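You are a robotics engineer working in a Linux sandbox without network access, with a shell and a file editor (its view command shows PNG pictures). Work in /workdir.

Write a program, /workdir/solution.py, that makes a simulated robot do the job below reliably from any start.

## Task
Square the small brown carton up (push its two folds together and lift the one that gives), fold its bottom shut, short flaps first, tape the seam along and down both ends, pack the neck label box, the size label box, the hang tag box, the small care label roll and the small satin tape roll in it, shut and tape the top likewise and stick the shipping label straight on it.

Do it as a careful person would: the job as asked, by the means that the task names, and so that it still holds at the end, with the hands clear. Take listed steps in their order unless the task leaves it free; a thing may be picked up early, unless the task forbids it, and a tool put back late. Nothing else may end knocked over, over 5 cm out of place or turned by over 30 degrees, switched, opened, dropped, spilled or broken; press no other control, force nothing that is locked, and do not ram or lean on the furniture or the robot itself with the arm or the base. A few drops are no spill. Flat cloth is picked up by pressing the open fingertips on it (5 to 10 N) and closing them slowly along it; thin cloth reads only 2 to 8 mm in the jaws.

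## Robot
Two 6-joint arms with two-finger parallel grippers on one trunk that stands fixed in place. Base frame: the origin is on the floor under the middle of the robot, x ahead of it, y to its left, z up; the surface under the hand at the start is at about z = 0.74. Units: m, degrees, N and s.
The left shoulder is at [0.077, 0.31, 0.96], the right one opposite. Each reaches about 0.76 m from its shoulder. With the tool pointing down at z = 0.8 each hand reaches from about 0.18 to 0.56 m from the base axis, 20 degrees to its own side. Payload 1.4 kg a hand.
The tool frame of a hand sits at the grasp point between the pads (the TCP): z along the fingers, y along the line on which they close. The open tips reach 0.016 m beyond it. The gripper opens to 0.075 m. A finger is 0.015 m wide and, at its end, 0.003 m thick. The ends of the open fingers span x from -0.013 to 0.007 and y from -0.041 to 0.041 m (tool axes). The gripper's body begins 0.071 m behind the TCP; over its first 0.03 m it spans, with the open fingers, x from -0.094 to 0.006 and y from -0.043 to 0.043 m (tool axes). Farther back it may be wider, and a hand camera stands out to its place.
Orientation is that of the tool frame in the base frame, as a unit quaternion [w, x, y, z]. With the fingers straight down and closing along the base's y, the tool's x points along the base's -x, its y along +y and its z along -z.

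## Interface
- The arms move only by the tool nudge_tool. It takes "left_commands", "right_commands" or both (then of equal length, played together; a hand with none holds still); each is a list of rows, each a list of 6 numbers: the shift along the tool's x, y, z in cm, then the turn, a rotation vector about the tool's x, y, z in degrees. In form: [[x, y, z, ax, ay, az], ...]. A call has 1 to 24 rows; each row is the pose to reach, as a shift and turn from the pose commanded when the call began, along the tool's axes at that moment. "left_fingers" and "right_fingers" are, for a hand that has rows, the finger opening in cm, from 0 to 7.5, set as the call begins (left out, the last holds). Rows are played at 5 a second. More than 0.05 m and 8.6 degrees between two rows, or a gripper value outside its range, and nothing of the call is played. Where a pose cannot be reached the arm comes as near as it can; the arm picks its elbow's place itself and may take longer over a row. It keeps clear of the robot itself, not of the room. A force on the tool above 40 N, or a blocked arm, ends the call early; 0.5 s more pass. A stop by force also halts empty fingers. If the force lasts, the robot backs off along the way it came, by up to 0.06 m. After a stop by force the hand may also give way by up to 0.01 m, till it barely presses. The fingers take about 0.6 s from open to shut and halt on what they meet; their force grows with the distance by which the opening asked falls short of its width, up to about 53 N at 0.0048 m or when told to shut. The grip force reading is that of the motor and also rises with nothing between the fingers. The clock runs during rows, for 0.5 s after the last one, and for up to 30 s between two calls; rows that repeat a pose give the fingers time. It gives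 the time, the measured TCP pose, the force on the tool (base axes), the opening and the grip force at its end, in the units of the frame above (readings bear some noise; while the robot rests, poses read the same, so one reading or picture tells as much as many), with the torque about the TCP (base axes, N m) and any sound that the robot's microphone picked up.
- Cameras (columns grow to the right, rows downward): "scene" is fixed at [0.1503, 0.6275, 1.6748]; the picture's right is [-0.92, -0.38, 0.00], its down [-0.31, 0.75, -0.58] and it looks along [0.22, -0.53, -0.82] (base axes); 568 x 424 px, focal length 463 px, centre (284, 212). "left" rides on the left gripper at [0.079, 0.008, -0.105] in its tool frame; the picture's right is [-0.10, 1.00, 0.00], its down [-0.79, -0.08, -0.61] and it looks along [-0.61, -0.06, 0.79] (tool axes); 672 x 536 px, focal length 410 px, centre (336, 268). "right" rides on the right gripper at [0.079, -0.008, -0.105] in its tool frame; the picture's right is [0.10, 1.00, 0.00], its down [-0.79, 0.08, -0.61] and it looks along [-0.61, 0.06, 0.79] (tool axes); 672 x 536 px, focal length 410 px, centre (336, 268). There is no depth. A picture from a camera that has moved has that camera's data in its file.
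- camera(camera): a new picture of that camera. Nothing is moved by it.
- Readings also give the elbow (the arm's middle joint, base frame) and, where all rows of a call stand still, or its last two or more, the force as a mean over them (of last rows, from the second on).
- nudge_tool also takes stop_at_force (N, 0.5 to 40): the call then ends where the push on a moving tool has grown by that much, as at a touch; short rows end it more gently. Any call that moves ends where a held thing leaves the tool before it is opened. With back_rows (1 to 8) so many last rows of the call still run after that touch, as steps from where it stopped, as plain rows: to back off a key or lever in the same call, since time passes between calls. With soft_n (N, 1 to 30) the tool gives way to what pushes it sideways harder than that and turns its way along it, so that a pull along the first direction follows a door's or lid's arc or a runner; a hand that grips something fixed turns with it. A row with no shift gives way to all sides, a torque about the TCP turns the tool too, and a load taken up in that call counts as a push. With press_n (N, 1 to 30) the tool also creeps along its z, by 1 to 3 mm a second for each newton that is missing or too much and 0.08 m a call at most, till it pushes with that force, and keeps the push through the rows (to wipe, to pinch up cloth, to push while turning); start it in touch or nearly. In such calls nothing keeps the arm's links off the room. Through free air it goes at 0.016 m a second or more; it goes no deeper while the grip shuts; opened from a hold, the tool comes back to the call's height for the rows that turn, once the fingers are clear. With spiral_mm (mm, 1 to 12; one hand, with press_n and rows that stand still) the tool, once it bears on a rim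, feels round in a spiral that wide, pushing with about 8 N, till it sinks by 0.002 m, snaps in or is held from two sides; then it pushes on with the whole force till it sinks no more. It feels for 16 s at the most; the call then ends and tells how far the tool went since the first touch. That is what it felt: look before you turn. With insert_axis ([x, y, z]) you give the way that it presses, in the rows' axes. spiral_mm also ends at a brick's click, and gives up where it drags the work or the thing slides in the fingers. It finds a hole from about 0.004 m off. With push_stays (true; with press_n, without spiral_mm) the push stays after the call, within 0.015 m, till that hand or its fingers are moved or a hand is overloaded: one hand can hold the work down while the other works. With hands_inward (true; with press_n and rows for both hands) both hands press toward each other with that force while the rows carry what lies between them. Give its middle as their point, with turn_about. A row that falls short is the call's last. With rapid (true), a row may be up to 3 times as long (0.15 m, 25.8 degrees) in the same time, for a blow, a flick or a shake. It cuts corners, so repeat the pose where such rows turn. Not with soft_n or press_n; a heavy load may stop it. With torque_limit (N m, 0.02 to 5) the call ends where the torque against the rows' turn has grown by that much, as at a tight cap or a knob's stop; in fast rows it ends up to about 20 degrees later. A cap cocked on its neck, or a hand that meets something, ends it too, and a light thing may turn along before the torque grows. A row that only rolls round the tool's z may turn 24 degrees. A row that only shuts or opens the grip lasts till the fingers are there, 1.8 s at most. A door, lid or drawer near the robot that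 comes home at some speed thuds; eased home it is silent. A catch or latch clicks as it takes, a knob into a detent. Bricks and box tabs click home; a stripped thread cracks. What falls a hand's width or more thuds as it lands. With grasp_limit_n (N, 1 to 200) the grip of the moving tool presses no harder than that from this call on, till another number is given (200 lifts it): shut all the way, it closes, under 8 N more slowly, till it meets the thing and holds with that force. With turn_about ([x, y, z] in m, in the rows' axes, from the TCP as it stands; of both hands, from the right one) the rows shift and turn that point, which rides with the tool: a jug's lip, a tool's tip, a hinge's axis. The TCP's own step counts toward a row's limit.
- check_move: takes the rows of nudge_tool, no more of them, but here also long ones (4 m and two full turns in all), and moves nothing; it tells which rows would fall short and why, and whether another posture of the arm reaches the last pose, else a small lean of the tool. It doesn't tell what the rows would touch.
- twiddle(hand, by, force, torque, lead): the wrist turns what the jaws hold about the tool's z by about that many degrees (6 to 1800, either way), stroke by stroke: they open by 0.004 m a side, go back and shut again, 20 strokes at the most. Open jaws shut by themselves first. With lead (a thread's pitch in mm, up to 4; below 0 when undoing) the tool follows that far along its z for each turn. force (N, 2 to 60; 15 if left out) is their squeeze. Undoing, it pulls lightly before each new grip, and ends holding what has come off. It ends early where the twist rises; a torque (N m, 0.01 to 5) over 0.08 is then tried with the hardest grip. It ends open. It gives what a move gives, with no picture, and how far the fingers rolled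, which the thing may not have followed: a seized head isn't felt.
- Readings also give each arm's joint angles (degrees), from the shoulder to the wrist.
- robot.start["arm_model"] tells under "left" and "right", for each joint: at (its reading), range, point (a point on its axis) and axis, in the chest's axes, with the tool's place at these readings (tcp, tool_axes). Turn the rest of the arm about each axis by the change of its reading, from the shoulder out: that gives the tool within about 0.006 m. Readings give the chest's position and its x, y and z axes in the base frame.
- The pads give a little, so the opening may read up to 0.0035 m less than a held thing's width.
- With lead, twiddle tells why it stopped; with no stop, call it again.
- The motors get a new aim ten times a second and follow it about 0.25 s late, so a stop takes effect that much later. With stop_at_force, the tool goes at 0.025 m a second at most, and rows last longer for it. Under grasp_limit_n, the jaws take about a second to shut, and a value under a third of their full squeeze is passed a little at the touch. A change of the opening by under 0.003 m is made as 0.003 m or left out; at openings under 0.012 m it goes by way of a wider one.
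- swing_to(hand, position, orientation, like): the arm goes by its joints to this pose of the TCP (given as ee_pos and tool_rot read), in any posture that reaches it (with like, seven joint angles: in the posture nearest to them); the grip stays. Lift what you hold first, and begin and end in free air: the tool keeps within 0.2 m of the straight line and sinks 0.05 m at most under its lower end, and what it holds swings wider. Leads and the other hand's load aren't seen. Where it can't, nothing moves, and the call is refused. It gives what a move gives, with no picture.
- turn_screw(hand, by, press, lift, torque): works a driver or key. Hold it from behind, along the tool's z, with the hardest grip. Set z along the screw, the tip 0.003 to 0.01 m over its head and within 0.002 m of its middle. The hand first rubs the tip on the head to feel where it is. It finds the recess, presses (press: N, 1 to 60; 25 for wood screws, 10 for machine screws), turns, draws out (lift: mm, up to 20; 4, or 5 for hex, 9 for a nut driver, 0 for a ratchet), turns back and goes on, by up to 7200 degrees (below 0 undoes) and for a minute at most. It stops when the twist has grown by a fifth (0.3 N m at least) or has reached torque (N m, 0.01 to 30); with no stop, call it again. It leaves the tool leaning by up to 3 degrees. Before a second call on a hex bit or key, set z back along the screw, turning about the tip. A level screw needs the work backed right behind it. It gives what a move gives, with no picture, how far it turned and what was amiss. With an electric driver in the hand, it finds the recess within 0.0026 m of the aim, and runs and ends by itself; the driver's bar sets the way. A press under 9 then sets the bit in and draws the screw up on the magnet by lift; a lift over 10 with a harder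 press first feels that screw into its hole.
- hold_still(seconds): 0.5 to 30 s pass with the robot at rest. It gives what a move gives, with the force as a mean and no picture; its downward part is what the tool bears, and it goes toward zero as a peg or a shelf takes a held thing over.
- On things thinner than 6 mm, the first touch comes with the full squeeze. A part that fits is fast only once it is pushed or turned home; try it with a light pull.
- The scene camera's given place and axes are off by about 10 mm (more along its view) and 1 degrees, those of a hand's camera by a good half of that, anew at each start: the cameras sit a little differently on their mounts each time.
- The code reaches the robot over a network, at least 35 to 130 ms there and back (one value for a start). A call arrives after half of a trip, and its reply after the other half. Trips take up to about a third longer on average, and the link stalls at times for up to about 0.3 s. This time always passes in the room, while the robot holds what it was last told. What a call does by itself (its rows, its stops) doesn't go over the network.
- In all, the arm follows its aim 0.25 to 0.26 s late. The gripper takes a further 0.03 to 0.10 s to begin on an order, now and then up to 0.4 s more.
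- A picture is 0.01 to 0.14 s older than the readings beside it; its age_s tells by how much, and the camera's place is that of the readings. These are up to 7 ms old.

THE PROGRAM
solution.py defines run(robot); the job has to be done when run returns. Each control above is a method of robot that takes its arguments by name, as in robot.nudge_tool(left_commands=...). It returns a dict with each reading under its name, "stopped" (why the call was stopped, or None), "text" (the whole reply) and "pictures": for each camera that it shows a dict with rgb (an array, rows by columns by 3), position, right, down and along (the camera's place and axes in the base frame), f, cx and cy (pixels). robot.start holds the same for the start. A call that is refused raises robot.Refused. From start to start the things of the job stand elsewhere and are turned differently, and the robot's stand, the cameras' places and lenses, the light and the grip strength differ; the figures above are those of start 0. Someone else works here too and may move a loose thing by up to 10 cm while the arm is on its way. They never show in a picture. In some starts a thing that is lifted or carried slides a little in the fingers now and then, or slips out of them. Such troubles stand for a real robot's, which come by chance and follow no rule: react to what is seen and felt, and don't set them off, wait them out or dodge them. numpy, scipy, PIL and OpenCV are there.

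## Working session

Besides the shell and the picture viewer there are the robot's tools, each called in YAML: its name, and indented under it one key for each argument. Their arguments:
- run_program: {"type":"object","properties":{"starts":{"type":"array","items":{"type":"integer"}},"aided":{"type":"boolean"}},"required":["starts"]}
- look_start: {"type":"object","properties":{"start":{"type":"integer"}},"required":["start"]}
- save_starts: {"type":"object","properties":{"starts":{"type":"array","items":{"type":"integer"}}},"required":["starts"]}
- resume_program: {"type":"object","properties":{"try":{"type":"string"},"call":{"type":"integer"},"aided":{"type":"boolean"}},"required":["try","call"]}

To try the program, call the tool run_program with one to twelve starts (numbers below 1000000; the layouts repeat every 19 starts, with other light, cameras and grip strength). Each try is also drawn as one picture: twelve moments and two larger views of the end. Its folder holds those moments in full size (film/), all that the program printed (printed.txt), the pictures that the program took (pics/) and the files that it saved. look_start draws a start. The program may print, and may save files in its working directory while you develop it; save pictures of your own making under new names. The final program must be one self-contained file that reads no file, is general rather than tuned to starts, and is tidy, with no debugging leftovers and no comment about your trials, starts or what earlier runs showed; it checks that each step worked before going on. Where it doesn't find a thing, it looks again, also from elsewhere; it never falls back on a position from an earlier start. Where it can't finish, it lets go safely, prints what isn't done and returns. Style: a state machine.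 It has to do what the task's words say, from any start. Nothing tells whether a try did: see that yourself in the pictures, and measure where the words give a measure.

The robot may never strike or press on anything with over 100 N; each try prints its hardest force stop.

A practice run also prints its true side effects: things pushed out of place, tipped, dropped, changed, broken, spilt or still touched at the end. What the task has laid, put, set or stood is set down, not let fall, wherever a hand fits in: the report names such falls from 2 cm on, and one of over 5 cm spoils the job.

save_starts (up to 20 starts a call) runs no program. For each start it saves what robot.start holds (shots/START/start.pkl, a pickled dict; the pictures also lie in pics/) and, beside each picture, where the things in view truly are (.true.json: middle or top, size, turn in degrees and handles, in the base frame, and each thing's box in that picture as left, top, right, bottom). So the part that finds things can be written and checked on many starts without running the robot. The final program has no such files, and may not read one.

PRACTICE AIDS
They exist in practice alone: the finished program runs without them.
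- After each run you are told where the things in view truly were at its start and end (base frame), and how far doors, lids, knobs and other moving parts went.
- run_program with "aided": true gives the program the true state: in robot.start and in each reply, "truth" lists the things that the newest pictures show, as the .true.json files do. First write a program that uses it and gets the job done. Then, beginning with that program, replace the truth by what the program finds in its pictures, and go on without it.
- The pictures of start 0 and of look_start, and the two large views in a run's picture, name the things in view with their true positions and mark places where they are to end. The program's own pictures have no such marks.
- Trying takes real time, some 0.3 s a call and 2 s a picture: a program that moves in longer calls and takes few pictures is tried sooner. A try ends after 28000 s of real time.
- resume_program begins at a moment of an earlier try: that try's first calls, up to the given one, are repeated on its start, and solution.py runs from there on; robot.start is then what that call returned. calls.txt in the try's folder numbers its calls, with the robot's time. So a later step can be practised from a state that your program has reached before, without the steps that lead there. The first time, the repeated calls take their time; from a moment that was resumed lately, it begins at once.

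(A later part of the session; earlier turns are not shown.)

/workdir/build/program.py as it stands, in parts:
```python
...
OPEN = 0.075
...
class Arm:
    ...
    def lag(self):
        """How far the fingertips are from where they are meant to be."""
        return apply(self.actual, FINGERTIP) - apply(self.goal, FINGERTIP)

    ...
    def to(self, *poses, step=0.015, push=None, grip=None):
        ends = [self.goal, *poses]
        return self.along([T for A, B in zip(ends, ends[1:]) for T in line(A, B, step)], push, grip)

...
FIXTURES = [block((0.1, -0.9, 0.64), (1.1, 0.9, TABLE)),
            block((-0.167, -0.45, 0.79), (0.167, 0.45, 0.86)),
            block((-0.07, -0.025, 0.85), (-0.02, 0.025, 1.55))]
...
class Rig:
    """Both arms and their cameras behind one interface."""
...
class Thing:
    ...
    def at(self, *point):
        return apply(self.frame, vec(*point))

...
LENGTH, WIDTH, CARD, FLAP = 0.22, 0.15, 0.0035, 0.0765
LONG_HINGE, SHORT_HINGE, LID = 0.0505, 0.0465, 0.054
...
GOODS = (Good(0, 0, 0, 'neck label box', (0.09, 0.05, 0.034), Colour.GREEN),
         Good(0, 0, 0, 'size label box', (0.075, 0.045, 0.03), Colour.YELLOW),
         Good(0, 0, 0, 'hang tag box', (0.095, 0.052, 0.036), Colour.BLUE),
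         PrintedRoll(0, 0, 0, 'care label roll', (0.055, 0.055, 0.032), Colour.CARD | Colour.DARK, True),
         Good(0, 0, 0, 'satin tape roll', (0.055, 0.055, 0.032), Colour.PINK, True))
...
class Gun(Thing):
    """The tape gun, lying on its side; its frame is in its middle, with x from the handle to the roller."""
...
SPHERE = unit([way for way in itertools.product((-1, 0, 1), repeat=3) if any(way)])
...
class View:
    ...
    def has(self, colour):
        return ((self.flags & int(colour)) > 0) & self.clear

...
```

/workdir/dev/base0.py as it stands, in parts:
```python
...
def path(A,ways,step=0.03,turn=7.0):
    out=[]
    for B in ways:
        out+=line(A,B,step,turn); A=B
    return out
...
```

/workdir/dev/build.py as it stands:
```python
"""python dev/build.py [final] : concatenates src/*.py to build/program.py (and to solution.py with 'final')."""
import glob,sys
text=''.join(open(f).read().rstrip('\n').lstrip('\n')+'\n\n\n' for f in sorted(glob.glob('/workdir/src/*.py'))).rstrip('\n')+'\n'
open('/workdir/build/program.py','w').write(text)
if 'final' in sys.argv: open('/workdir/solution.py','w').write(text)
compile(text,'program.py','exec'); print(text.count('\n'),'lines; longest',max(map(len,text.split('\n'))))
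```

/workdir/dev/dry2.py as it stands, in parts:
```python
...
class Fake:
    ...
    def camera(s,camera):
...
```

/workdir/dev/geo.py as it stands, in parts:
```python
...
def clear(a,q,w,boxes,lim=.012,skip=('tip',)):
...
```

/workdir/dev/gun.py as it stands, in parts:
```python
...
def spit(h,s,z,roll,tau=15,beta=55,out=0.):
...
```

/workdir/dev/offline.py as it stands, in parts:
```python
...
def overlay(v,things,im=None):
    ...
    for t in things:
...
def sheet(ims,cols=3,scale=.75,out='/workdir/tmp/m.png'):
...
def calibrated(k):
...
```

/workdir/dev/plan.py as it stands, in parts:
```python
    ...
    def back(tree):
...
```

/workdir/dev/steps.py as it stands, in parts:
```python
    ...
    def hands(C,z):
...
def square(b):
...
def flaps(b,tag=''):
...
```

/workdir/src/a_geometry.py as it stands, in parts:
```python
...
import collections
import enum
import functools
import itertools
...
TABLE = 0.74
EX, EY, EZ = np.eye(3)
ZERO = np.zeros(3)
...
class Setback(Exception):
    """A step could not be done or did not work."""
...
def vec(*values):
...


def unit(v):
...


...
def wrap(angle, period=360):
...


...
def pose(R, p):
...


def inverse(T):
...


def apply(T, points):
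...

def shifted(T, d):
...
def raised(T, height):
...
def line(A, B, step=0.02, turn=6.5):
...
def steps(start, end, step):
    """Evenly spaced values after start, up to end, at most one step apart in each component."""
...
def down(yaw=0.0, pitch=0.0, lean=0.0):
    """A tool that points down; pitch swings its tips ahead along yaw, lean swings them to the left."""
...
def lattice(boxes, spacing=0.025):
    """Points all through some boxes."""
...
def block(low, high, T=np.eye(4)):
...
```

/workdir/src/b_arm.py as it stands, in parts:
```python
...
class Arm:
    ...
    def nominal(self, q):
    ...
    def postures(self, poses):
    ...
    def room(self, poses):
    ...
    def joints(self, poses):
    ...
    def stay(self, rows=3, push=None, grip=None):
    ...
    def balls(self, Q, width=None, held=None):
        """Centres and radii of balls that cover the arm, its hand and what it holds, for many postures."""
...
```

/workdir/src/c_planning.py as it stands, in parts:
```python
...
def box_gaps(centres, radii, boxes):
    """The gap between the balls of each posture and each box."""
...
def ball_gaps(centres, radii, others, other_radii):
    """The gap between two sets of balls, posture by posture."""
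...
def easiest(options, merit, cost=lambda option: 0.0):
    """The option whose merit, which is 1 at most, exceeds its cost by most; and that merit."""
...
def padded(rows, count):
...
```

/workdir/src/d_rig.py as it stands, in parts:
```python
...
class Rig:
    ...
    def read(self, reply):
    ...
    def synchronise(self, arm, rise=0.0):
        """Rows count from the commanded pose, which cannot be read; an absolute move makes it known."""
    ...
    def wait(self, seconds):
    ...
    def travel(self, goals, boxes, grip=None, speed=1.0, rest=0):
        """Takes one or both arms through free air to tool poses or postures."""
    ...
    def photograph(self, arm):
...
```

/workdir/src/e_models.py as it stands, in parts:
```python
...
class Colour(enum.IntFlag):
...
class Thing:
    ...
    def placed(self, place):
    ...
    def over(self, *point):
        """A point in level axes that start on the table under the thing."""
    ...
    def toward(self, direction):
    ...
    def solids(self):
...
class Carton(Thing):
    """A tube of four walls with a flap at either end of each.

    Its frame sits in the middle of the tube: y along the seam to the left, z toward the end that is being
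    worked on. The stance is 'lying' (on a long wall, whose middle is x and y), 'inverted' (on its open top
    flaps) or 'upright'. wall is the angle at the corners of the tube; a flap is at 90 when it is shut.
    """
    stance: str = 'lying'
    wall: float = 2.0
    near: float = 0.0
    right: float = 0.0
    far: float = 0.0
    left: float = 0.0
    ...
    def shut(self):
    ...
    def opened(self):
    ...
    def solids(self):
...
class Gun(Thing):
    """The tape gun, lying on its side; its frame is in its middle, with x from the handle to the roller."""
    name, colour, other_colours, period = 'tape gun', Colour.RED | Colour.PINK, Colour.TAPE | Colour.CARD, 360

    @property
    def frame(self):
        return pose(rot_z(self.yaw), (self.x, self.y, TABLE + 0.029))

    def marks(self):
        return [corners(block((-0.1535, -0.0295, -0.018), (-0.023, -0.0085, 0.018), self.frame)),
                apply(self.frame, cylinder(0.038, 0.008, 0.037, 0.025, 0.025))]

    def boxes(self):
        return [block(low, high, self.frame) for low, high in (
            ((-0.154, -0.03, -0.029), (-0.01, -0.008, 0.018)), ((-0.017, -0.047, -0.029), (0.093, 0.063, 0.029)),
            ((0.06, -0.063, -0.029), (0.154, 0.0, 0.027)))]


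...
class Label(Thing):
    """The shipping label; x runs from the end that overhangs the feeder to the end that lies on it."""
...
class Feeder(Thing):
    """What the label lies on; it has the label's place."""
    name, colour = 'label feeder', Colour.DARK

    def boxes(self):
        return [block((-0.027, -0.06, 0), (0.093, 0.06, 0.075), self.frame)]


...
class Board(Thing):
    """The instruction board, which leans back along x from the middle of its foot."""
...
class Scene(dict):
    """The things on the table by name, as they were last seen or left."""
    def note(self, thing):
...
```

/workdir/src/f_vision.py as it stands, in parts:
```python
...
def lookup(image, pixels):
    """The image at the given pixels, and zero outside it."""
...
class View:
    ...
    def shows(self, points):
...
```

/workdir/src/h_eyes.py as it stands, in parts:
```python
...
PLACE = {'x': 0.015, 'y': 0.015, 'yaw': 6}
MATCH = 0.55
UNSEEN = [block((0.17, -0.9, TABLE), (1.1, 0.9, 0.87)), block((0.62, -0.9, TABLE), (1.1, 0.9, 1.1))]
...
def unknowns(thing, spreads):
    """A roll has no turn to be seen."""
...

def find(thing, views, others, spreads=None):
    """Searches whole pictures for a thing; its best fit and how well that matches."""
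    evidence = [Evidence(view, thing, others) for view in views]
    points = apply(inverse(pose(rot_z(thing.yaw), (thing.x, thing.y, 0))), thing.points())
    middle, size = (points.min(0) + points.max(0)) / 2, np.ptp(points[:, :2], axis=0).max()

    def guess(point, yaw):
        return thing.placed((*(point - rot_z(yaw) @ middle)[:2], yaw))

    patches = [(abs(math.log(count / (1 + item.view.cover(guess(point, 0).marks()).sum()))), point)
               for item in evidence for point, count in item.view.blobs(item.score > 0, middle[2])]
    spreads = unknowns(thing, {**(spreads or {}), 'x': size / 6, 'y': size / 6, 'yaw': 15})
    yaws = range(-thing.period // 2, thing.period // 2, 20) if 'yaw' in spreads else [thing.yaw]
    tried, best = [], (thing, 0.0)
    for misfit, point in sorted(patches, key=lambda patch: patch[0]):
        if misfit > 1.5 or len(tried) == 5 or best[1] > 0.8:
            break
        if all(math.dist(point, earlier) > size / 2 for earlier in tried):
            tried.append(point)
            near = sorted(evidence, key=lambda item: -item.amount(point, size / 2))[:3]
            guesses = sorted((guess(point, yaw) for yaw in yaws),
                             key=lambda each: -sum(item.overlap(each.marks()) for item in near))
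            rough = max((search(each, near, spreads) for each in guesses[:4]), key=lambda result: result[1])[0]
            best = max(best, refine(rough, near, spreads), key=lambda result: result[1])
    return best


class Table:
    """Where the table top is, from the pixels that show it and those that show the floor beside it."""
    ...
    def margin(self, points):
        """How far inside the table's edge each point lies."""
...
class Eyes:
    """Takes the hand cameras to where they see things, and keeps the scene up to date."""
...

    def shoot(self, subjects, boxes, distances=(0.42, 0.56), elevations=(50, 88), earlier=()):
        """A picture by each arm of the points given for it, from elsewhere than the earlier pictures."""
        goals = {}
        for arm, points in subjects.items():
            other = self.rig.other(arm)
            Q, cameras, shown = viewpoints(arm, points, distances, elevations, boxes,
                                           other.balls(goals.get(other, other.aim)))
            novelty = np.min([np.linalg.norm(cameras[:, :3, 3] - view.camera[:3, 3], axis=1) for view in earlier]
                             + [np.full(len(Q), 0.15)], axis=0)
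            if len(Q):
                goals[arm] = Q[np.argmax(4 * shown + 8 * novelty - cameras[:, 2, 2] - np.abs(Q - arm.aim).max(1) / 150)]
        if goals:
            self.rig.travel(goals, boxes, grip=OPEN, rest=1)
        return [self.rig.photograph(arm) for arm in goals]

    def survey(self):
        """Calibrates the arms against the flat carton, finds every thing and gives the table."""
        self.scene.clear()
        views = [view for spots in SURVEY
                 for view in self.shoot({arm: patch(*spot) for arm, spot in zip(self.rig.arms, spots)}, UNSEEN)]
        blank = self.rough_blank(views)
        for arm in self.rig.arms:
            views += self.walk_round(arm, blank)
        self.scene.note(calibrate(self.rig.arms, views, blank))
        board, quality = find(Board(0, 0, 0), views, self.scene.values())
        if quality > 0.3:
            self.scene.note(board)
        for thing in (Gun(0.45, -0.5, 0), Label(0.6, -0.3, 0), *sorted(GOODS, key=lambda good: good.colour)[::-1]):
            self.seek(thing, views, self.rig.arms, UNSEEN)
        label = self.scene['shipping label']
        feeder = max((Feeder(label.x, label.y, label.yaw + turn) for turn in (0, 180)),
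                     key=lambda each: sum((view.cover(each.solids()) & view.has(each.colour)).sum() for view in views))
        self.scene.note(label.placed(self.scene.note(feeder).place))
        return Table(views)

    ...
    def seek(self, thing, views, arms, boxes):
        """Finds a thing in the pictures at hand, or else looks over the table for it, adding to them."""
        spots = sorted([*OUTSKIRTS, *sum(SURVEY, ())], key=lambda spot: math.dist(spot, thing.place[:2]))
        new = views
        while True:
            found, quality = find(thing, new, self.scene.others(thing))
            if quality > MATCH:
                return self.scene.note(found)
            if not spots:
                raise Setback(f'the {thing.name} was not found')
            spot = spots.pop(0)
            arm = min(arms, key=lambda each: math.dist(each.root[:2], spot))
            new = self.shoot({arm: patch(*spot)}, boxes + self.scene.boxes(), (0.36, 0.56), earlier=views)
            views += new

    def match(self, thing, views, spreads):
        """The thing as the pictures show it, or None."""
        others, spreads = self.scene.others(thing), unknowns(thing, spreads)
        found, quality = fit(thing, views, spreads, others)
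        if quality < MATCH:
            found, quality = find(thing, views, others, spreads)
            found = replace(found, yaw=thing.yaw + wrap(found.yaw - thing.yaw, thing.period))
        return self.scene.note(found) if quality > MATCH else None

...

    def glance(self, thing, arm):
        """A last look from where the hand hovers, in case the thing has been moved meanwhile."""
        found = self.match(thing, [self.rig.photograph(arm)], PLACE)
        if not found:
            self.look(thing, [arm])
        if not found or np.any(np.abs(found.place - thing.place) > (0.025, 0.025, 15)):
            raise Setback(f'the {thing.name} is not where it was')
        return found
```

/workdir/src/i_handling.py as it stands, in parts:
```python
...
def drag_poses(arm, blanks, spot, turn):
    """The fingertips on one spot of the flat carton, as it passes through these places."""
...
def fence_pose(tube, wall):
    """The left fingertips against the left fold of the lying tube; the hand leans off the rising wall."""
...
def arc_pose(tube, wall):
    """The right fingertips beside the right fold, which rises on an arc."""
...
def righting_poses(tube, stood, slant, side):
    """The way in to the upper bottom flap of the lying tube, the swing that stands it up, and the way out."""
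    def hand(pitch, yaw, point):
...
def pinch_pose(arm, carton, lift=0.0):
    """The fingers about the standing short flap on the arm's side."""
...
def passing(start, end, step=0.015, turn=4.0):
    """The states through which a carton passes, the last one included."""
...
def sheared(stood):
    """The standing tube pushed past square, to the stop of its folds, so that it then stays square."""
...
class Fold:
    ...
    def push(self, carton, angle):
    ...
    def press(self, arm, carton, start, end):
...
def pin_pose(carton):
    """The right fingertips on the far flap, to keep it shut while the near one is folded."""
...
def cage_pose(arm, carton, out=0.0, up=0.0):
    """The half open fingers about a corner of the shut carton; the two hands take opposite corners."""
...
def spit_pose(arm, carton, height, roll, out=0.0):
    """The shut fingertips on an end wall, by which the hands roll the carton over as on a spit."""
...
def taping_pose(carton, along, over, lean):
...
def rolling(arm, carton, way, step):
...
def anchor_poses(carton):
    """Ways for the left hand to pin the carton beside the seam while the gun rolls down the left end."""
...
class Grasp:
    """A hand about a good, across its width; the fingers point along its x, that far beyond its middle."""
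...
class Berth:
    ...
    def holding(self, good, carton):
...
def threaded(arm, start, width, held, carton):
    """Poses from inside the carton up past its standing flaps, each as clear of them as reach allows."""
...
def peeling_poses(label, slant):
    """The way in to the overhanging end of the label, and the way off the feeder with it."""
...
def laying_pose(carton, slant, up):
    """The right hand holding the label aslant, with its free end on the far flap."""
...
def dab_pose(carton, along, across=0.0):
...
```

```bash
cd /workdir; python - <<'E'
def sub(f,a,b,n=1):
    s=open(f).read(); assert s.count(a)>=1,(f,a); open(f,'w').write(s.replace(a,b) if n==0 else s.replace(a,b,n))
f='src/h_eyes.py'
sub(f,'''elevations=(50, 88), earlier=()):
        """A picture by each arm of the points given for it, from elsewhere than the earlier pictures."""''','''elevations=(50, 88), earlier=(), side=EZ):
        """A picture by each arm of the points given for it, rather from one side and not as the earlier ones."""''')
sub(f,'''            if len(Q):
                goals[arm] = Q[np.argmax(4 * shown + 8 * novelty - cameras[:, 2, 2] - np.abs(Q - arm.aim).max(1) / 150)]
''','''            merit = 4 * shown + 8 * novelty - cameras[:, :3, 2] @ side - np.abs(Q - arm.aim).max(1) / 150
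            if len(Q):
                goals[arm] = Q[np.argmax(merit)]
''')
s=open(f).read()
s+='''
    def share(self, points, normal, colour, arm):
        """The share of some points on a surface that have a colour, or None if they cannot be seen."""
        for view in self.shoot({arm: points}, self.scene.boxes(), (0.2, 0.36), (20, 85), side=3 * unit(normal + EZ)):
            pixels = view.pixels(points)
            if view.shows(points) > 0.5 and unit(view.camera[:3, 3] - points.mean(0)) @ normal > 0.2:
                return lookup(view.has(colour), pixels).sum() / lookup(view.clear, pixels).sum()
        return None
'''
open(f,'w').write(s)
sub('src/a_geometry.py',"import enum\n","import contextlib\nimport enum\n")
E
cat > src/j_layout.py <<'E'
# --------------------------------------------------------------------------------- where each step takes place

SHIFTS = sorted(itertools.product(np.arange(-0.08, 0.061, 0.02), np.arange(-0.08, 0.161, 0.02), (0, -8, 8)))
GOODS_TOP = TABLE + 0.048


def gap(points, boxes):
    return box_gaps(points[None], 0.0, boxes).min()


def stood_up(blank):
    x, y, _ = blank.over(-0.037, 0.008, 0)
    return Carton(x, y, blank.yaw, 'inverted', HANGING)


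@dataclass
class Reach:
    """Some poses that an arm must take in a step."""
    arm: Arm
    poses: list
    width: float = 0.0
    held: object = None

    def ease(self, boxes):
        return ease(self.arm, self.poses, TRUNK + boxes, self.width, self.held)

    def points(self):
        centres, radii = self.arm.balls(self.arm.postures(self.poses)[0], self.width, self.held)
        return (centres[:, :, None] + radii[:, None, None] * SPHERE).reshape(-1, 3)


class Layout:
    """Chooses a station for each step, within reach and clear of what must stay, and places for the goods."""

    def __init__(self, rig, scene, table):
        self.arms = self.left, self.right = rig.arms
        self.scene, self.table = scene, table
        gun = scene['tape gun']
        self.fixed = scene.boxes(scene['carton'], gun, *GOODS)
        self.parked = self.parking(gun)
        self.before, after = self.fixed + gun.boxes(), self.fixed + self.parked.boxes()
        self.blank = self.station(Carton(0.41, 0, 0), self.erecting, self.before)
        self.bottom = self.station(Carton(0.41, -0.02, 43, 'inverted', 90), self.closing, after)
        self.spit = self.station(Carton(0.39, 0.01, 0, 'inverted', 90), self.turning, after)
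        self.top = self.station(Carton(0.41, -0.02, 43, 'upright', 90), self.closing, after)
        cartons = passing(sheared(stood_up(self.blank)), self.bottom) + passing(self.bottom, self.spit)
        points = [lattice(carton.boxes()) for carton in cartons]
        for cartons, reaches in (self.erecting(self.blank), self.closing(self.bottom), self.turning(self.spit)):
            points += [lattice(carton.boxes()) for carton in cartons] + [reach.points() for reach in reaches]
        self.needed = np.vstack(points)
        self.keep_out = None
        self.reserve([])

    def merit(self, cartons, reaches, boxes):
        points = lattice([box for carton in cartons for box in carton.boxes()], 0.04)
        value = min(1.0, gap(points, TRUNK + boxes) / 0.02,
                    1 + self.table.margin(np.array([carton.over(0, 0, 0) for carton in cartons])).min() / 0.04 - 3)
        return min([value] + [reach.ease(boxes) for reach in reaches])

    def station(self, nominal, script, boxes):
        def cost(carton):
            return 4 * math.dist(carton.place[:2], nominal.place[:2]) + abs(carton.yaw - nominal.yaw) / 60

        return easiest([nominal.placed(nominal.place + shift) for shift in SHIFTS],
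                       lambda carton: self.merit(*script(carton), boxes), cost)[0]

    def erecting(self, blank):
        walls, stood = (2, 30, 70, OVERBEND), stood_up(blank)
        standing = [stood, replace(stood, yaw=stood.yaw - 5, wall=90.0), sheared(stood)]
        reaches = [Reach(self.left, [fence_pose(blank, wall) for wall in walls]),
                   Reach(self.right, [arc_pose(blank, wall) for wall in walls]),
                   Reach(self.right, sum(self.righting(replace(blank, wall=SPRUNG), stood), []), 0.05)]
        reaches += [Reach(arm, [pinch_pose(arm, carton, 0.01) for carton in standing]
                          + [pinch_pose(arm, stood, HOVER)], 0.04) for arm in self.arms]
        return [replace(blank, wall=wall) for wall in walls] + standing, reaches

    def righting(self, tube, stood):
        options = [righting_poses(tube, stood, slant, side) for slant in (30, 40, 20, 50) for side in (1, -1)]
        return max(options, key=lambda parts: min(self.right.room(sum(parts, [])), 12)
                   + 6 * ease(self.right, parts[0], TRUNK, 0.06))

    def closing(self, carton):
        reaches = [Reach(arm, [pinch_pose(arm, carton, lift) for lift in (0, HOVER)], 0.04) for arm in self.arms]
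        for arm, folds in ((self.right, (RIGHT_FOLD, LEFT_FOLD)), (self.left, (FAR_FOLD, NEAR_FOLD))):
            reaches += [Reach(arm, [raised(fold.pose(carton, 0), 0.018), fold.pose(carton, 45), fold.pose(carton, 95)])
                        for fold in folds]
        way = [*TAPE_RISE[[0, 1, 6]], *TAPE_FALL[[0, 2]], *TAPE_CUT[2:]]
        reaches += [Reach(self.right, [raised(BRIDGE.pose(carton, 100), 0.06), pin_pose(carton)]),
                    Reach(self.right, [taping_pose(carton, *row[:3]) for row in way], HANDLE, GUN_BALLS)]
        if carton.stance == 'inverted':
            reaches += self.caging(carton)
        else:
            slant = self.label_slant(self.scene['shipping label'], carton)
            reaches += [Reach(self.right, [laying_pose(carton, slant, up) for up in (-0.008, 0.04)], 0.015)]
        return [carton], reaches

    def caging(self, carton):
        return [Reach(arm, [cage_pose(arm, carton), cage_pose(arm, carton, 0.015, 0.04)], 0.05) for arm in self.arms]

    def turning(self, carton):
        upright = replace(carton, stance='upright')
        stages = ((SPIT_GRIP, 0, 0.02), (SPIT_CLEAR, 0), (SPIT_CLEAR, 80), (SPIT_CLEAR, SPIT_ROLL),
                  (SPIT_DOWN, SPIT_ROLL), (SPIT_DOWN, SPIT_ROLL, 0.025))
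        reaches = [Reach(arm, [spit_pose(arm, carton, *stage) for stage in stages]) for arm in self.arms]
        reaches += [Reach(arm, [pinch_pose(arm, upright, lift) for lift in (0, HOVER)], 0.04) for arm in self.arms]
        berths = [(good, BERTHS[good.name]) for good in GOODS]
        reaches.append(Reach(self.left, [Grasp(self.left, good, berth.pitch, berth.offset).pose(
            berth.holding(good, upright)) for good, berth in berths], 0.06))
        return [carton, upright], reaches + self.caging(carton)

    def label_slant(self, label, carton):
        """The angle at which the hand takes the label, so that it can both peel it off and lay it."""
        boxes = self.scene.boxes(carton, label, self.scene['label feeder'], self.parked, *GOODS)
        boxes += self.parked.boxes() + carton.shut().boxes()

        def merit(slant):
            laying = [laying_pose(carton, slant, up) for up in (-0.008, 0.04)]
            return min(ease(self.right, peeling_poses(label, slant), TRUNK + boxes, 0.03), self.right.room(laying) / 6)

        return easiest(range(-60, 16, 15), merit, lambda slant: abs(slant + 30) / 200)[0]

    def parking(self, gun):
        """Where the gun waits, turned so that the wrist can take it the way round that taping needs."""
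        shape = apply(inverse(gun.frame), lattice(gun.boxes()))

        def merit(place):
            grips = [place.frame @ grip for grip in (TURNING_GRIP, TAPING_GRIP)]
            value = min(ease(self.right, grips + [raised(T, 0.07) for T in grips], TRUNK + self.fixed, 0.05),
                        self.table.margin(place.at(0.04, 0, 0)) / 0.06,
                        1.5 + self.table.margin(apply(place.frame, shape)).min() / 0.06)
            way = [T @ inverse(TURNING_GRIP) for T in line(gun.frame @ TURNING_GRIP, grips[0], 0.03, 15)]
            return min(value, gap(np.vstack([apply(T, shape) for T in way]), self.fixed) / 0.025)

        def cost(place):
            inward = apply(place.frame, shape)[:, 1].max() + 0.35
            return math.dist(place.place[:2], gun.place[:2]) + 4 * max(0, inward) + abs(place.yaw - gun.yaw) / 500

        spots = itertools.product(np.arange(-0.1, 0.53, 0.025), np.arange(-0.7, -0.39, 0.025))
        places = [Gun(x, y, gun.yaw + wrap(self.right.bearing(vec(x, y)) + turn - gun.yaw))
                  for x, y in spots for turn in (76, 90, -76)]
        return easiest(places, merit, cost)[0]

    def route(self, blank):
        """The places through which the flat carton is dragged to its station."""
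        end = self.blank
        vias = (blank, replace(blank, yaw=end.yaw), replace(end, yaw=blank.yaw), replace(blank, y=end.y))
        routes = [passing(blank, via, turn=3) + passing(via, end, turn=3) for via in vias]
        return min(routes, key=lambda route: len(route) / 2000 + sum(
            max(0, 0.015 - gap(lattice(carton.boxes(), 0.04), self.before)) for carton in route))

    def dragging(self, arm, route):
        options = [(k / 50 + abs(turn) / 200, drag_poses(arm, route, spot, turn))
                   for k, spot in enumerate(DRAG_SPOTS[arm.name]) for turn in (0, -45, 45)]
        return easiest(options, lambda option: ease(arm, [raised(option[1][0], 0.04), *option[1]], TRUNK + self.before),
                       lambda option: option[0])[0][1]

    def anchor(self, carton):
        """The way of pinning the carton that leaves most room for the gun and the arm that holds it."""
        way = self.right.joints([taping_pose(carton, *row[:3]) for row in (*TAPE_FALL, *TAPE_CUT[:-1])])
        passing_arm, walls = self.right.balls(way, HANDLE, GUN_BALLS), self.scene.boxes(carton)

        def merit(T):
            between = ball_gaps(*self.left.balls(self.left.postures(T)[0], 0.0), *passing_arm).min()
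            return min(ease(self.left, [T, raised(T, 0.02)], FIXTURES + walls), between / 0.025)

        return easiest(anchor_poses(carton), merit)[0]

    def reserve(self, cartons):
        """Keeps the goods off the room that the steps need, and off these further places of the carton."""
        points = np.vstack([self.needed, *(lattice(carton.boxes()) for carton in cartons)])
        self.keep_out = KDTree(points[points[:, 2] < GOODS_TOP, :2])

    def blocks(self, good):
        return self.keep_out.query(lattice(good.boxes())[:, :2])[0].min() < 0.02

    def grasps(self, arm, good, pitches, offset=0.0):
        """The ways in which an arm can take a good as it stands, the easiest first."""
        bearing, boxes = arm.bearing(good.place), self.scene.boxes(good)
        nearest = bearing + wrap(good.yaw - bearing, 180)
        yaws = [bearing + turn for turn in (0, -30, 30, -60, 60, -90, 90)] if good.round else [nearest, nearest + 180]
        grasps = (Grasp(arm, replace(good, yaw=yaw), pitch, offset) for pitch in pitches for yaw in yaws)
        return (grasp for grasp in grasps if grasp.ease(grasp.good, boxes) > 0.6)

    def packing_grasp(self, good):
        berth = BERTHS[good.name]
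        return next(self.grasps(self.left, good, [berth.pitch], berth.offset), None)

    def relocation(self, good, clearing):
        """A grasp and a better place for a good: out of the way, or handier for packing. None if there is none."""
        def rank(each):
            far = math.dist(self.left.root[:2], each.place[:2]) > 0.6
            return 4 * (clearing and self.blocks(each)) + (self.packing_grasp(each) is None) + far

        def carrying(place):
            for grasp in grasps:
                bearing = grasp.arm.bearing(place.place)
                there = replace(place, yaw=bearing + (0 if good.round else wrap(place.yaw - bearing, 180)))
                if grasp.ease(there, boxes) > 0.9:
                    return grasp, there
            return None

        def merit(place):
            footprint = lattice(place.boxes())
            if taken.query(footprint[:, :2])[0].min() < 0.032 or self.table.margin(footprint).min() < 0.015:
                return -9.0
            value = rank(place)
            return 1.0 - value if value < present and carrying(place) else -9.0

        def cost(place):
            handy = 0.55 if BERTHS[good.name].pitch > 20 else 0.36
            return math.dist(place.place[:2], good.place[:2]) + abs(math.dist(self.left.root[:2], place.place[:2]) - handy)

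        boxes, present = self.scene.boxes(good), rank(good)
        grasps = [grasp for arm in self.arms
                  for grasp in itertools.islice(self.grasps(arm, good, (10, 25, 40, 52, -5)), 0, None, 1 + 2 * good.round)]
        points = lattice(TRUNK[:1] + boxes)
        taken = KDTree(points[points[:, 2] < TABLE + 0.2, :2])
        spots = np.array(list(itertools.product(np.arange(0.2, 0.72, 0.025), np.arange(-0.35, 0.6, 0.025))))
        spots = spots[(self.table.margin(spots) > 0.035) & (taken.query(spots)[0] > 0.055)]
        places = [good.placed((*spot, self.left.bearing(spot) + turn))
                  for spot in spots for turn in ((0,) if good.round else (0, -30, 30, 60))]
        if not grasps or not places:
            return None
        place, value = easiest(places, merit, cost)
        return carrying(place) if value > -9 else None
E
cat > src/k_job.py <<'E'
# ------------------------------------------------------------------------------------------------ the job

def require(condition, trouble):
    if not condition:
        raise Setback(trouble)


def near(thing, other, distance, angle):
    return math.dist(thing.place[:2], other.place[:2]) < distance and abs(wrap(thing.yaw - other.yaw)) < angle


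class Job:
    """The state machine. A state is a method that does one step and returns the next state."""
    SETBACKS, VISITS = 4, 30
    STEPS = ('carton squared up', 'bottom shut and taped', 'goods packed', 'top shut and taped', 'label stuck on',
             'tape gun put back')

    def __init__(self, robot):
        self.rig, self.scene = Rig(robot), Scene()
        self.eyes, self.layout = Eyes(self.rig, self.scene), None
        self.arms = self.left, self.right = self.rig.arms
        self.state, self.done = self.survey, set()
        self.setbacks, self.visits = collections.Counter(), collections.Counter()
        self.unpacked, self.gun_home, self.taken_at = [good.name for good in GOODS], None, {}

    def run(self):
        while self.state:
            self.step()
        missing = [step for step in self.STEPS if step not in self.done]
        print('Not done: ' + '; '.join(missing) if missing else 'The job is done.')

    def step(self):
        name = self.state.__name__
        key = name, len(self.done), len(self.unpacked)
        self.visits[key] += 1
        try:
            require(self.visits[key] <= self.VISITS, 'no headway')
            self.state = self.state()
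        except Setback as setback:
            print(f'{name}: {setback}')
            self.setbacks[key] += 1
            self.let_go()
            self.state = self.after_setback(name) if self.setbacks[key] <= self.SETBACKS else self.after_failure(name)

    def after_setback(self, name):
        """Most states look first and can simply be tried again; the others go by way of one that does."""
        detours = {'square_up': self.review_tube, 'stand_up': self.review_tube,
                   'fold_short_flaps': self.review_flaps, 'fold_far_flap': self.review_flaps,
                   'fold_near_flap': self.review_flaps, 'tape': self.review_flaps}
        return detours.get(name, self.state)

    def after_failure(self, name):
        if name == 'withdraw':
            return None
        return self.return_gun if self.gun_home and name != 'return_gun' else self.withdraw

    @property
    def carton(self):
        return self.scene['carton']

    @property
    def station(self):
        return self.layout.bottom if self.carton.stance == 'inverted' else self.layout.top

    # Moves that several states use.

    def play(self, *motions, **options):
        self.rig.play(*motions, **options)

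    def move(self, goals, grip=None, past=()):
        self.rig.travel(goals, self.scene.boxes(*past), grip)

    def lift(self, *arms, height=0.04):
        """Takes the push off and draws the hands up, and back if they cannot go straight up."""
        def way_out(arm):
            T = arm.goal
            ends = [shifted(raised(T, height * up), -T[:3, 2] * height * (1 - up)) for up in (1, 0.5, 0)]
            return next((end for end in ends if arm.room(end) > 2), ends[-1])

        self.play(*(arm.to(way_out(arm), push=[ZERO]) for arm in arms))

    def check_lag(self, arm, limit, trouble):
        require(np.linalg.norm(arm.lag) < limit, trouble)

    def take(self, arm, T, width, held, load=None, limit=200):
        """Goes down from the hover, grips, lifts and makes sure that the thing has come along."""
        self.play(arm.to(raised(T, 0.025), T))
        self.play(arm.stay(5, grip=0.0), grasp_limit_n=limit)
        require(abs(arm.width - width) < 0.007, 'the fingers did not close on the thing')
        arm.held, arm.load, self.taken_at[arm] = held, load, T
        self.play(arm.to(raised(T, 0.05)))
        require(abs(arm.width - width) < 0.007, 'the thing slipped out')

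    def release(self, arm, opening):
        arm.load = None
        self.play(arm.stay(1))
        self.play(arm.stay(3, grip=min(opening, OPEN)), grasp_limit_n=200)
        arm.held = None

    def put(self, arm, T, past=()):
        """Sets what the hand holds down on the table."""
        width = arm.width
        self.move({arm: raised(T, 0.05)}, past=past)
        require(abs(arm.width - width) < 0.007, 'the thing slipped out')
        self.play(arm.to(raised(T, 0.002), step=0.012))
        self.release(arm, width + 0.024)
        self.lift(arm, height=0.055)

    def let_go(self):
        for arm in self.arms:
            with contextlib.suppress(Setback):
                if arm.held is not None and arm.width > 0.01:
                    self.put(arm, self.taken_at[arm])
            arm.held = arm.load = None
        with contextlib.suppress(Setback):
            self.play(*(arm.stay(3, [ZERO], min(OPEN, arm.width + 0.015)) for arm in self.arms), grasp_limit_n=200)
        for arm in self.arms:
            with contextlib.suppress(Setback):
                self.lift(arm)

    def pick(self, grasp):
        arm, good = grasp.arm, grasp.good
        other = self.rig.other(arm)
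        self.move({arm: raised(grasp.pose(good), HOVER), other: other.rest}, grasp.opening)
        good = self.eyes.glance(good, arm)
        T = grasp.pose(good)
        self.take(arm, T, good.size[1], good.balls(T), limit=15)
        return good

    def relocate(self, grasp, place):
        good = self.pick(grasp)
        self.put(grasp.arm, grasp.pose(place), [good])
        self.eyes.glance(self.scene.note(place), grasp.arm)

    # The states.

    def survey(self):
        for arm in self.arms:
            self.rig.synchronise(arm, 0.005)
        table = self.eyes.survey()
        self.layout = Layout(self.rig, self.scene, table)
        return self.clear_space

    def clear_space(self):
        """Moves the goods out of the room that the carton and the hands need."""
        self.layout.reserve([self.carton, *self.layout.route(self.carton)])
        blocking = [self.scene[name] for name in self.unpacked if self.layout.blocks(self.scene[name])]
        if not blocking:
            return self.drag_blank
        for good in blocking:
            if relocation := self.layout.relocation(good, clearing=True):
                self.relocate(*relocation)
                return self.clear_space
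        print('some goods stay close to the carton')
        return self.drag_blank

    def drag_blank(self):
        """Slides the flat carton to its station under the fingertips of both hands."""
        blank = self.eyes.look(self.carton, self.arms)
        if near(blank, self.layout.blank, 0.018, 6):
            return self.square_up
        route = [blank, *self.layout.route(blank)]
        ways = {arm: self.layout.dragging(arm, route) for arm in self.arms}
        self.move({arm: raised(way[0], 0.04) for arm, way in ways.items()}, 0.0)
        self.play(*(arm.to(way[0]) for arm, way in ways.items()))
        self.play(*(arm.stay(2, -4 * EZ) for arm in self.arms))
        strides = {arm: np.diff(np.array(way)[:, :3, 3], axis=0) for arm, way in ways.items()}
        self.scene.note(route[-1])
        self.play(*(arm.along(way[1:], [2.8 * d / max(np.linalg.norm(d), 0.004) - 4 * EZ for d in strides[arm]])
                    for arm, way in ways.items()))
        self.lift(*self.arms)
        return self.drag_blank

    def square_up(self):
        """Pushes the two folds together and lifts the right one, well past square since the card springs back."""
        tube, left, right = self.carton, self.left, self.right
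        inward = {arm: tube.toward(-EY * arm.side) for arm in self.arms}
        guides = {left: fence_pose, right: arc_pose}
        beside = {arm: shifted(guides[arm](tube, 2), -0.011 * inward[arm] - 0.001 * EZ) for arm in self.arms}
        self.move({arm: raised(T, 0.04) for arm, T in beside.items()}, 0.0)
        self.play(*(arm.to(T, step=0.012) for arm, T in beside.items()))
        self.play(*(arm.stay(2, -3.5 * EZ) for arm in self.arms))
        floor = {arm: np.clip(arm.lag[2], -0.004, 0.004) for arm in self.arms}

        def guided(arm, wall):
            return raised(guides[arm](tube, wall), floor[arm])

        def squeeze(arm, wall):
            return inward[arm] * np.interp(wall, (8, 14, 25, 50, 100), (25, 20, 8, 3, 2)) - EZ * (arm is left)

        self.play(*(arm.to(guided(arm, tube.wall), step=0.004, push=[2 * inward[arm]]) for arm in self.arms))
        self.play(*(arm.stay(8, squeeze(arm, tube.wall)) for arm in self.arms))
        stages = [tube.wall] + [wall for wall in (8, 14, 25, 50, OVERBEND) if wall > tube.wall + 1]
        for start, end in zip(stages, stages[1:]):
            walls = steps(start, end, 1.5 if end < 15 else 3)
            self.play(*(arm.along([guided(arm, wall) for wall in walls], [squeeze(arm, wall) for wall in walls])
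                        for arm in self.arms))
            require(right.lag @ inward[right] < 0.03, 'the fingertips slid off the fold')
        self.scene.note(replace(tube, wall=SPRUNG))
        self.rig.wait(1)
        self.play(right.along([guided(right, wall) for wall in steps(OVERBEND, 40, 4)], ZERO))
        self.play(*(arm.to(shifted(arm.goal, 0.04 * EZ - 0.05 * inward[arm]), push=[ZERO]) for arm in self.arms))
        return self.review_tube

    def review_tube(self):
        """Sees how far the tube has got: still flat, open, or standing."""
        stood = stood_up(self.layout.blank)
        lying = self.carton if self.carton.stance == 'lying' else replace(self.layout.blank, wall=SPRUNG)
        tube = self.eyes.look(self.carton, self.arms, [stood, replace(lying, wall=8.0), lying], wall=12)
        if tube.stance != 'lying':
            return self.bring_to_station
        if tube.wall > 38:
            return self.stand_up
        if tube.wall < 6:
            self.scene.note(replace(tube, wall=2.0))
            return self.drag_blank
        return self.square_up

    def stand_up(self):
        """Pinches the upper bottom flap and swings the tube up to stand on its top flaps."""
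        right, stood = self.right, stood_up(self.layout.blank)
        entry, swing, way_out = self.layout.righting(self.carton, stood)
        self.move({self.left: self.left.rest, right: entry[0]}, 0.06)
        self.play(right.to(*entry[1:], step=0.02))
        self.play(right.along(padded(line(entry[-1], swing[0], 0.012), 6), grip=0.0))
        require(right.width > 0.001, 'the fingers missed the flap')
        self.scene.note(stood)
        self.play(right.to(*swing[1:-1], step=0.018))
        self.play(right.to(swing[-1], step=0.01))
        self.play(right.stay(3, grip=0.04))
        self.play(right.to(*way_out))
        return self.review_tube

    def bring_to_station(self):
        """Carries the carton by its short flaps to where it is shut, and sets its corners square."""
        carton, station = self.carton, self.station
        if near(carton, station, 0.02, 6) and abs(carton.wall - 90) < 6:
            self.done.add('carton squared up')
            return self.park_gun
        lift, pull = (0.012, 2 * EZ) if carton.stance == 'upright' else (0.006, ZERO)
        self.move({arm: pinch_pose(arm, carton, HOVER) for arm in self.arms}, 0.04)
        self.play(*(arm.to(pinch_pose(arm, carton)) for arm in self.arms))
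        self.play(*(arm.stay(4, grip=0.0) for arm in self.arms))
        require(min(arm.width for arm in self.arms) > 0.001, 'the fingers missed a flap')
        self.play(*(arm.to(pinch_pose(arm, carton, lift), step=0.006, push=pull) for arm in self.arms))
        stops = [replace(station, wall=91.0)]
        if carton.wall < 80:
            stops.insert(0, sheared(stood_up(self.layout.blank)))
        for stop in stops:
            route = passing(self.carton, stop)
            self.scene.note(stop)
            self.play(*(arm.along([pinch_pose(arm, each, lift) for each in route]) for arm in self.arms))
            if stop is not stops[-1]:
                self.rig.wait(7)
        self.play(*(arm.to(pinch_pose(arm, self.carton), step=0.006, push=ZERO) for arm in self.arms))
        self.play(*(arm.stay(3, grip=0.04) for arm in self.arms))
        self.lift(*self.arms, height=HOVER)
        return self.review_station

    def review_station(self):
        self.eyes.look(self.carton, self.arms, wall=5)
        return self.bring_to_station

    def swing_gun(self, place):
        """Turns the gun on the table by its handle."""
        right = self.right
        gun = self.eyes.look(self.scene['tape gun'], [right])
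        self.gun_home = self.gun_home or gun
        if near(gun, place, 0.02, 8):
            return True
        self.move({right: raised(gun.frame @ TURNING_GRIP, 0.06)}, 0.05)
        start, end = gun.frame @ TURNING_GRIP, place.frame @ TURNING_GRIP
        self.play(right.to(start))
        self.play(right.stay(4, grip=0.0))
        require(abs(right.width - HANDLE) < 0.005, 'the fingers missed the handle')
        self.scene.note(place)
        self.play(right.to(raised(start, 0.02), raised(end, 0.02), end, step=0.012))
        self.play(right.stay(3, grip=0.05))
        self.lift(right, height=0.06)
        return False

    def park_gun(self):
        return self.fold_short_flaps if self.swing_gun(self.layout.parked) else self.park_gun

    def begin_fold(self, arm, fold, angle=0.0):
        T = fold.pose(self.carton, angle)
        self.move({arm: raised(T, 0.018)}, 0.0)
        self.play(arm.to(T, step=0.009, push=-2.5 * EZ))

    def fold_short_flaps(self):
        """Creases the right flap well past shut, then folds the left one and holds both down with one hand."""
        left, right = self.left, self.right
        self.move({left: left.rest})
        carton, past_shut = self.carton, 112 if self.carton.stance == 'inverted' else 105
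        self.begin_fold(right, RIGHT_FOLD)
        for start, end in ((0, 20), (20, 60), (60, past_shut)):
            self.play(RIGHT_FOLD.press(right, carton, start, end))
        self.check_lag(right, 0.03, 'the right flap did not fold')
        self.rig.wait(3)
        self.play(right.along([RIGHT_FOLD.pose(carton, angle) for angle in steps(past_shut, 40, 12)], [ZERO]))
        carton = self.eyes.look(replace(carton, right=62.0), [left])
        self.begin_fold(right, LEFT_FOLD)
        for start, end in ((0, 20), (20, 60), (60, 98)):
            self.play(LEFT_FOLD.press(right, carton, start, end))
        self.play(right.to(BRIDGE.pose(carton, 100), step=0.01, push=BRIDGE.push(carton, 100)))
        self.check_lag(right, 0.03, 'the left flap did not fold')
        self.scene.note(replace(carton, right=92.0, left=92.0))
        return self.fold_far_flap

    def fold_far_flap(self):
        """Folds the far flap over the short ones; the right hand leaves them and pins it."""
        left, right = self.left, self.right
        carton = self.carton
        start = min(carton.far, 40)
        self.begin_fold(left, FAR_FOLD, start)
        if start < 20:
            self.play(FAR_FOLD.press(left, carton, start, 25))
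        self.play(FAR_FOLD.press(left, carton, max(start, 25), 45))
        self.check_lag(left, 0.03, 'the far flap is stuck')
        if right.push.any():
            T = raised(right.goal, 0.06)
            self.play(right.to(T, shifted(T, carton.toward((-0.02, -0.04, 0.05))), step=0.02, push=[ZERO]))
        self.play(FAR_FOLD.press(left, carton, 45, 93))
        self.check_lag(left, 0.03, 'the far flap did not fold')
        self.scene.note(replace(carton, far=90.0, right=90.0, left=90.0))
        self.move({right: raised(pin_pose(carton), 0.025)}, 0.0)
        self.play(right.to(pin_pose(carton), step=0.008))
        self.play(right.stay(2, -8 * EZ))
        self.lift(left)
        return self.fold_near_flap

    def fold_near_flap(self):
        """Folds the near flap and keeps both shut with the left hand, across the seam."""
        left, right = self.left, self.right
        carton = self.eyes.look(self.carton, [left], far=8)
        require(carton.far > 75, 'the far flap sprang up')
        start = min(carton.near, 40)
        self.begin_fold(left, NEAR_FOLD, start)
        self.play(NEAR_FOLD.press(left, carton, start, 46))
        self.play(NEAR_FOLD.press(left, carton, 46, 90))
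        self.play(left.stay(3, -13 * EZ), right.to(raised(right.goal, 0.04), push=[ZERO]))
        carton = self.eyes.look(carton.shut(), [right], near=8, far=8)
        require(min(carton.near, carton.far) > 76, 'the long flaps sprang up')
        self.scene.note(carton.shut())
        return self.tape

    def review_flaps(self):
        """Sees which flaps are still open after a setback."""
        carton = self.carton
        states = [replace(carton, near=near_angle, far=far_angle, right=short, left=short)
                  for near_angle, far_angle, short in ((0, 0, 0), (0, 0, 60), (0, 45, 85), (45, 45, 85), (90, 90, 90))]
        carton = self.eyes.look(carton, self.arms, states, near=12, far=12)
        if min(carton.near, carton.far) > 76:
            self.scene.note(carton.shut())
            return self.check_tape
        return self.fold_far_flap if carton.far > 25 else self.fold_short_flaps

    def tape(self):
        """Rolls one strip up the right end, along the seam and down the left end."""
        left, right, carton = self.left, self.right, self.carton
        gun = self.eyes.look(self.scene['tape gun'], [right])
        T = gun.frame @ TAPING_GRIP
        self.move({right: raised(T, 0.06)}, 0.05)
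        self.take(right, T, HANDLE, GUN_BALLS, GUN_LOAD)
        self.move({right: taping_pose(carton, *TAPE_RISE[0, :3])}, past=[gun])
        if not left.push.any():
            self.pin(self.layout.anchor(carton), [gun])
        self.rig.sounds.clear()
        for part in (TAPE_RISE[:4], TAPE_RISE[3:6], TAPE_RISE[5:]):
            self.play(rolling(right, carton, part, 0.012))
        self.lift(left, height=0.02)
        self.pin(self.layout.anchor(carton), [gun])
        for part in (TAPE_FALL[:4], TAPE_FALL[3:8], TAPE_FALL[7:], TAPE_CUT):
            self.play(rolling(right, carton, part, 0.007))
        self.lift(left, height=0.02)
        self.move({left: left.rest}, past=[gun])
        self.put(right, T, [gun])
        return self.check_tape

    def pin(self, T, past):
        self.move({self.left: raised(T, 0.02)}, 0.0, past)
        self.play(self.left.to(T, step=0.008))
        self.play(self.left.stay(2, -13 * EZ))

    def check_tape(self):
        carton = self.eyes.look(self.carton, self.arms, near=8, far=8)
        if min(carton.near, carton.far) < 76:
            return self.review_flaps
        carton = self.scene.note(carton.shut())
        for arm in self.arms:
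            end = arm.side * (LENGTH / 2 + CARD)
            seam = lattice([block((-0.012, min(0, end), LID), (0.012, max(0, end), LID), carton.frame)], 0.008)
            tail = lattice([block((-0.012, end, LID - 0.028), (0.012, end, LID - 0.004), carton.frame)], 0.008)
            for points, normal in ((seam, EZ), (tail, carton.toward(EY * arm.side))):
                self.eyes.share(points, normal, Colour.TAPE, arm)
        self.done.add('bottom shut and taped' if carton.stance == 'inverted' else 'top shut and taped')
        return self.turn_over if carton.stance == 'inverted' else self.stick_label

    def slide(self, station):
        """Slides and turns the shut carton between both hands."""
        carton = self.carton
        force = 2.5 if carton.stance == 'inverted' else 4.0
        route = passing(carton, station, turn=4.5)

        def squeeze(arm, each):
            return each.toward(unit(EX - EY)) * force * arm.side

        self.move({arm: cage_pose(arm, carton, 0.015, 0.04) for arm in self.arms}, 0.05)
        self.play(*(arm.to(cage_pose(arm, carton, 0.015), cage_pose(arm, carton), step=0.012) for arm in self.arms))
        self.play(*(arm.stay(2, squeeze(arm, carton)) for arm in self.arms))
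        self.scene.note(station)
        self.play(*(arm.along([cage_pose(arm, each) for each in route], [squeeze(arm, each) for each in route])
                    for arm in self.arms))
        self.play(*(arm.to(cage_pose(arm, station, 0.015), cage_pose(arm, station, 0.015, 0.04), push=[ZERO])
                    for arm in self.arms))
        return self.eyes.look(station, self.arms)

    def turn_over(self):
        """Lifts the carton between both hands, rolls it half a turn and sets it on its taped bottom."""
        carton = self.carton
        if not near(carton, self.layout.spit, 0.02, 8):
            self.slide(self.layout.spit.shut())
            return self.turn_over

        def through(stages, **options):
            self.play(*(arm.along([spit_pose(arm, carton, *stage) for stage in stages], **options) for arm in self.arms))

        self.move({arm: spit_pose(arm, carton, SPIT_GRIP, 0, 0.02) for arm in self.arms}, 0.0)
        through([(SPIT_GRIP, 0, out) for out in steps(0.02, 0, 0.007)])
        self.play(*(arm.stay(3, carton.toward(-13 * EY * arm.side)) for arm in self.arms))
        through([(height, 0) for height in steps(SPIT_GRIP, SPIT_CLEAR, 0.012)])
        self.scene.note(replace(carton.opened(), stance='upright'))
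        through([(SPIT_CLEAR, roll) for roll in steps(0, SPIT_ROLL, 6.9)])
        through([(height, SPIT_ROLL) for height in steps(SPIT_CLEAR, SPIT_DOWN, 0.01)])
        through([(SPIT_DOWN + 0.005, SPIT_ROLL - 5, out) for out in steps(0, 0.025, 0.01)], push=[ZERO])
        return self.review_turn

    def review_turn(self):
        carton = self.eyes.look(self.carton, self.arms, [replace(self.carton.shut(), stance='inverted')])
        return self.pack if carton.stance == 'upright' else self.turn_over

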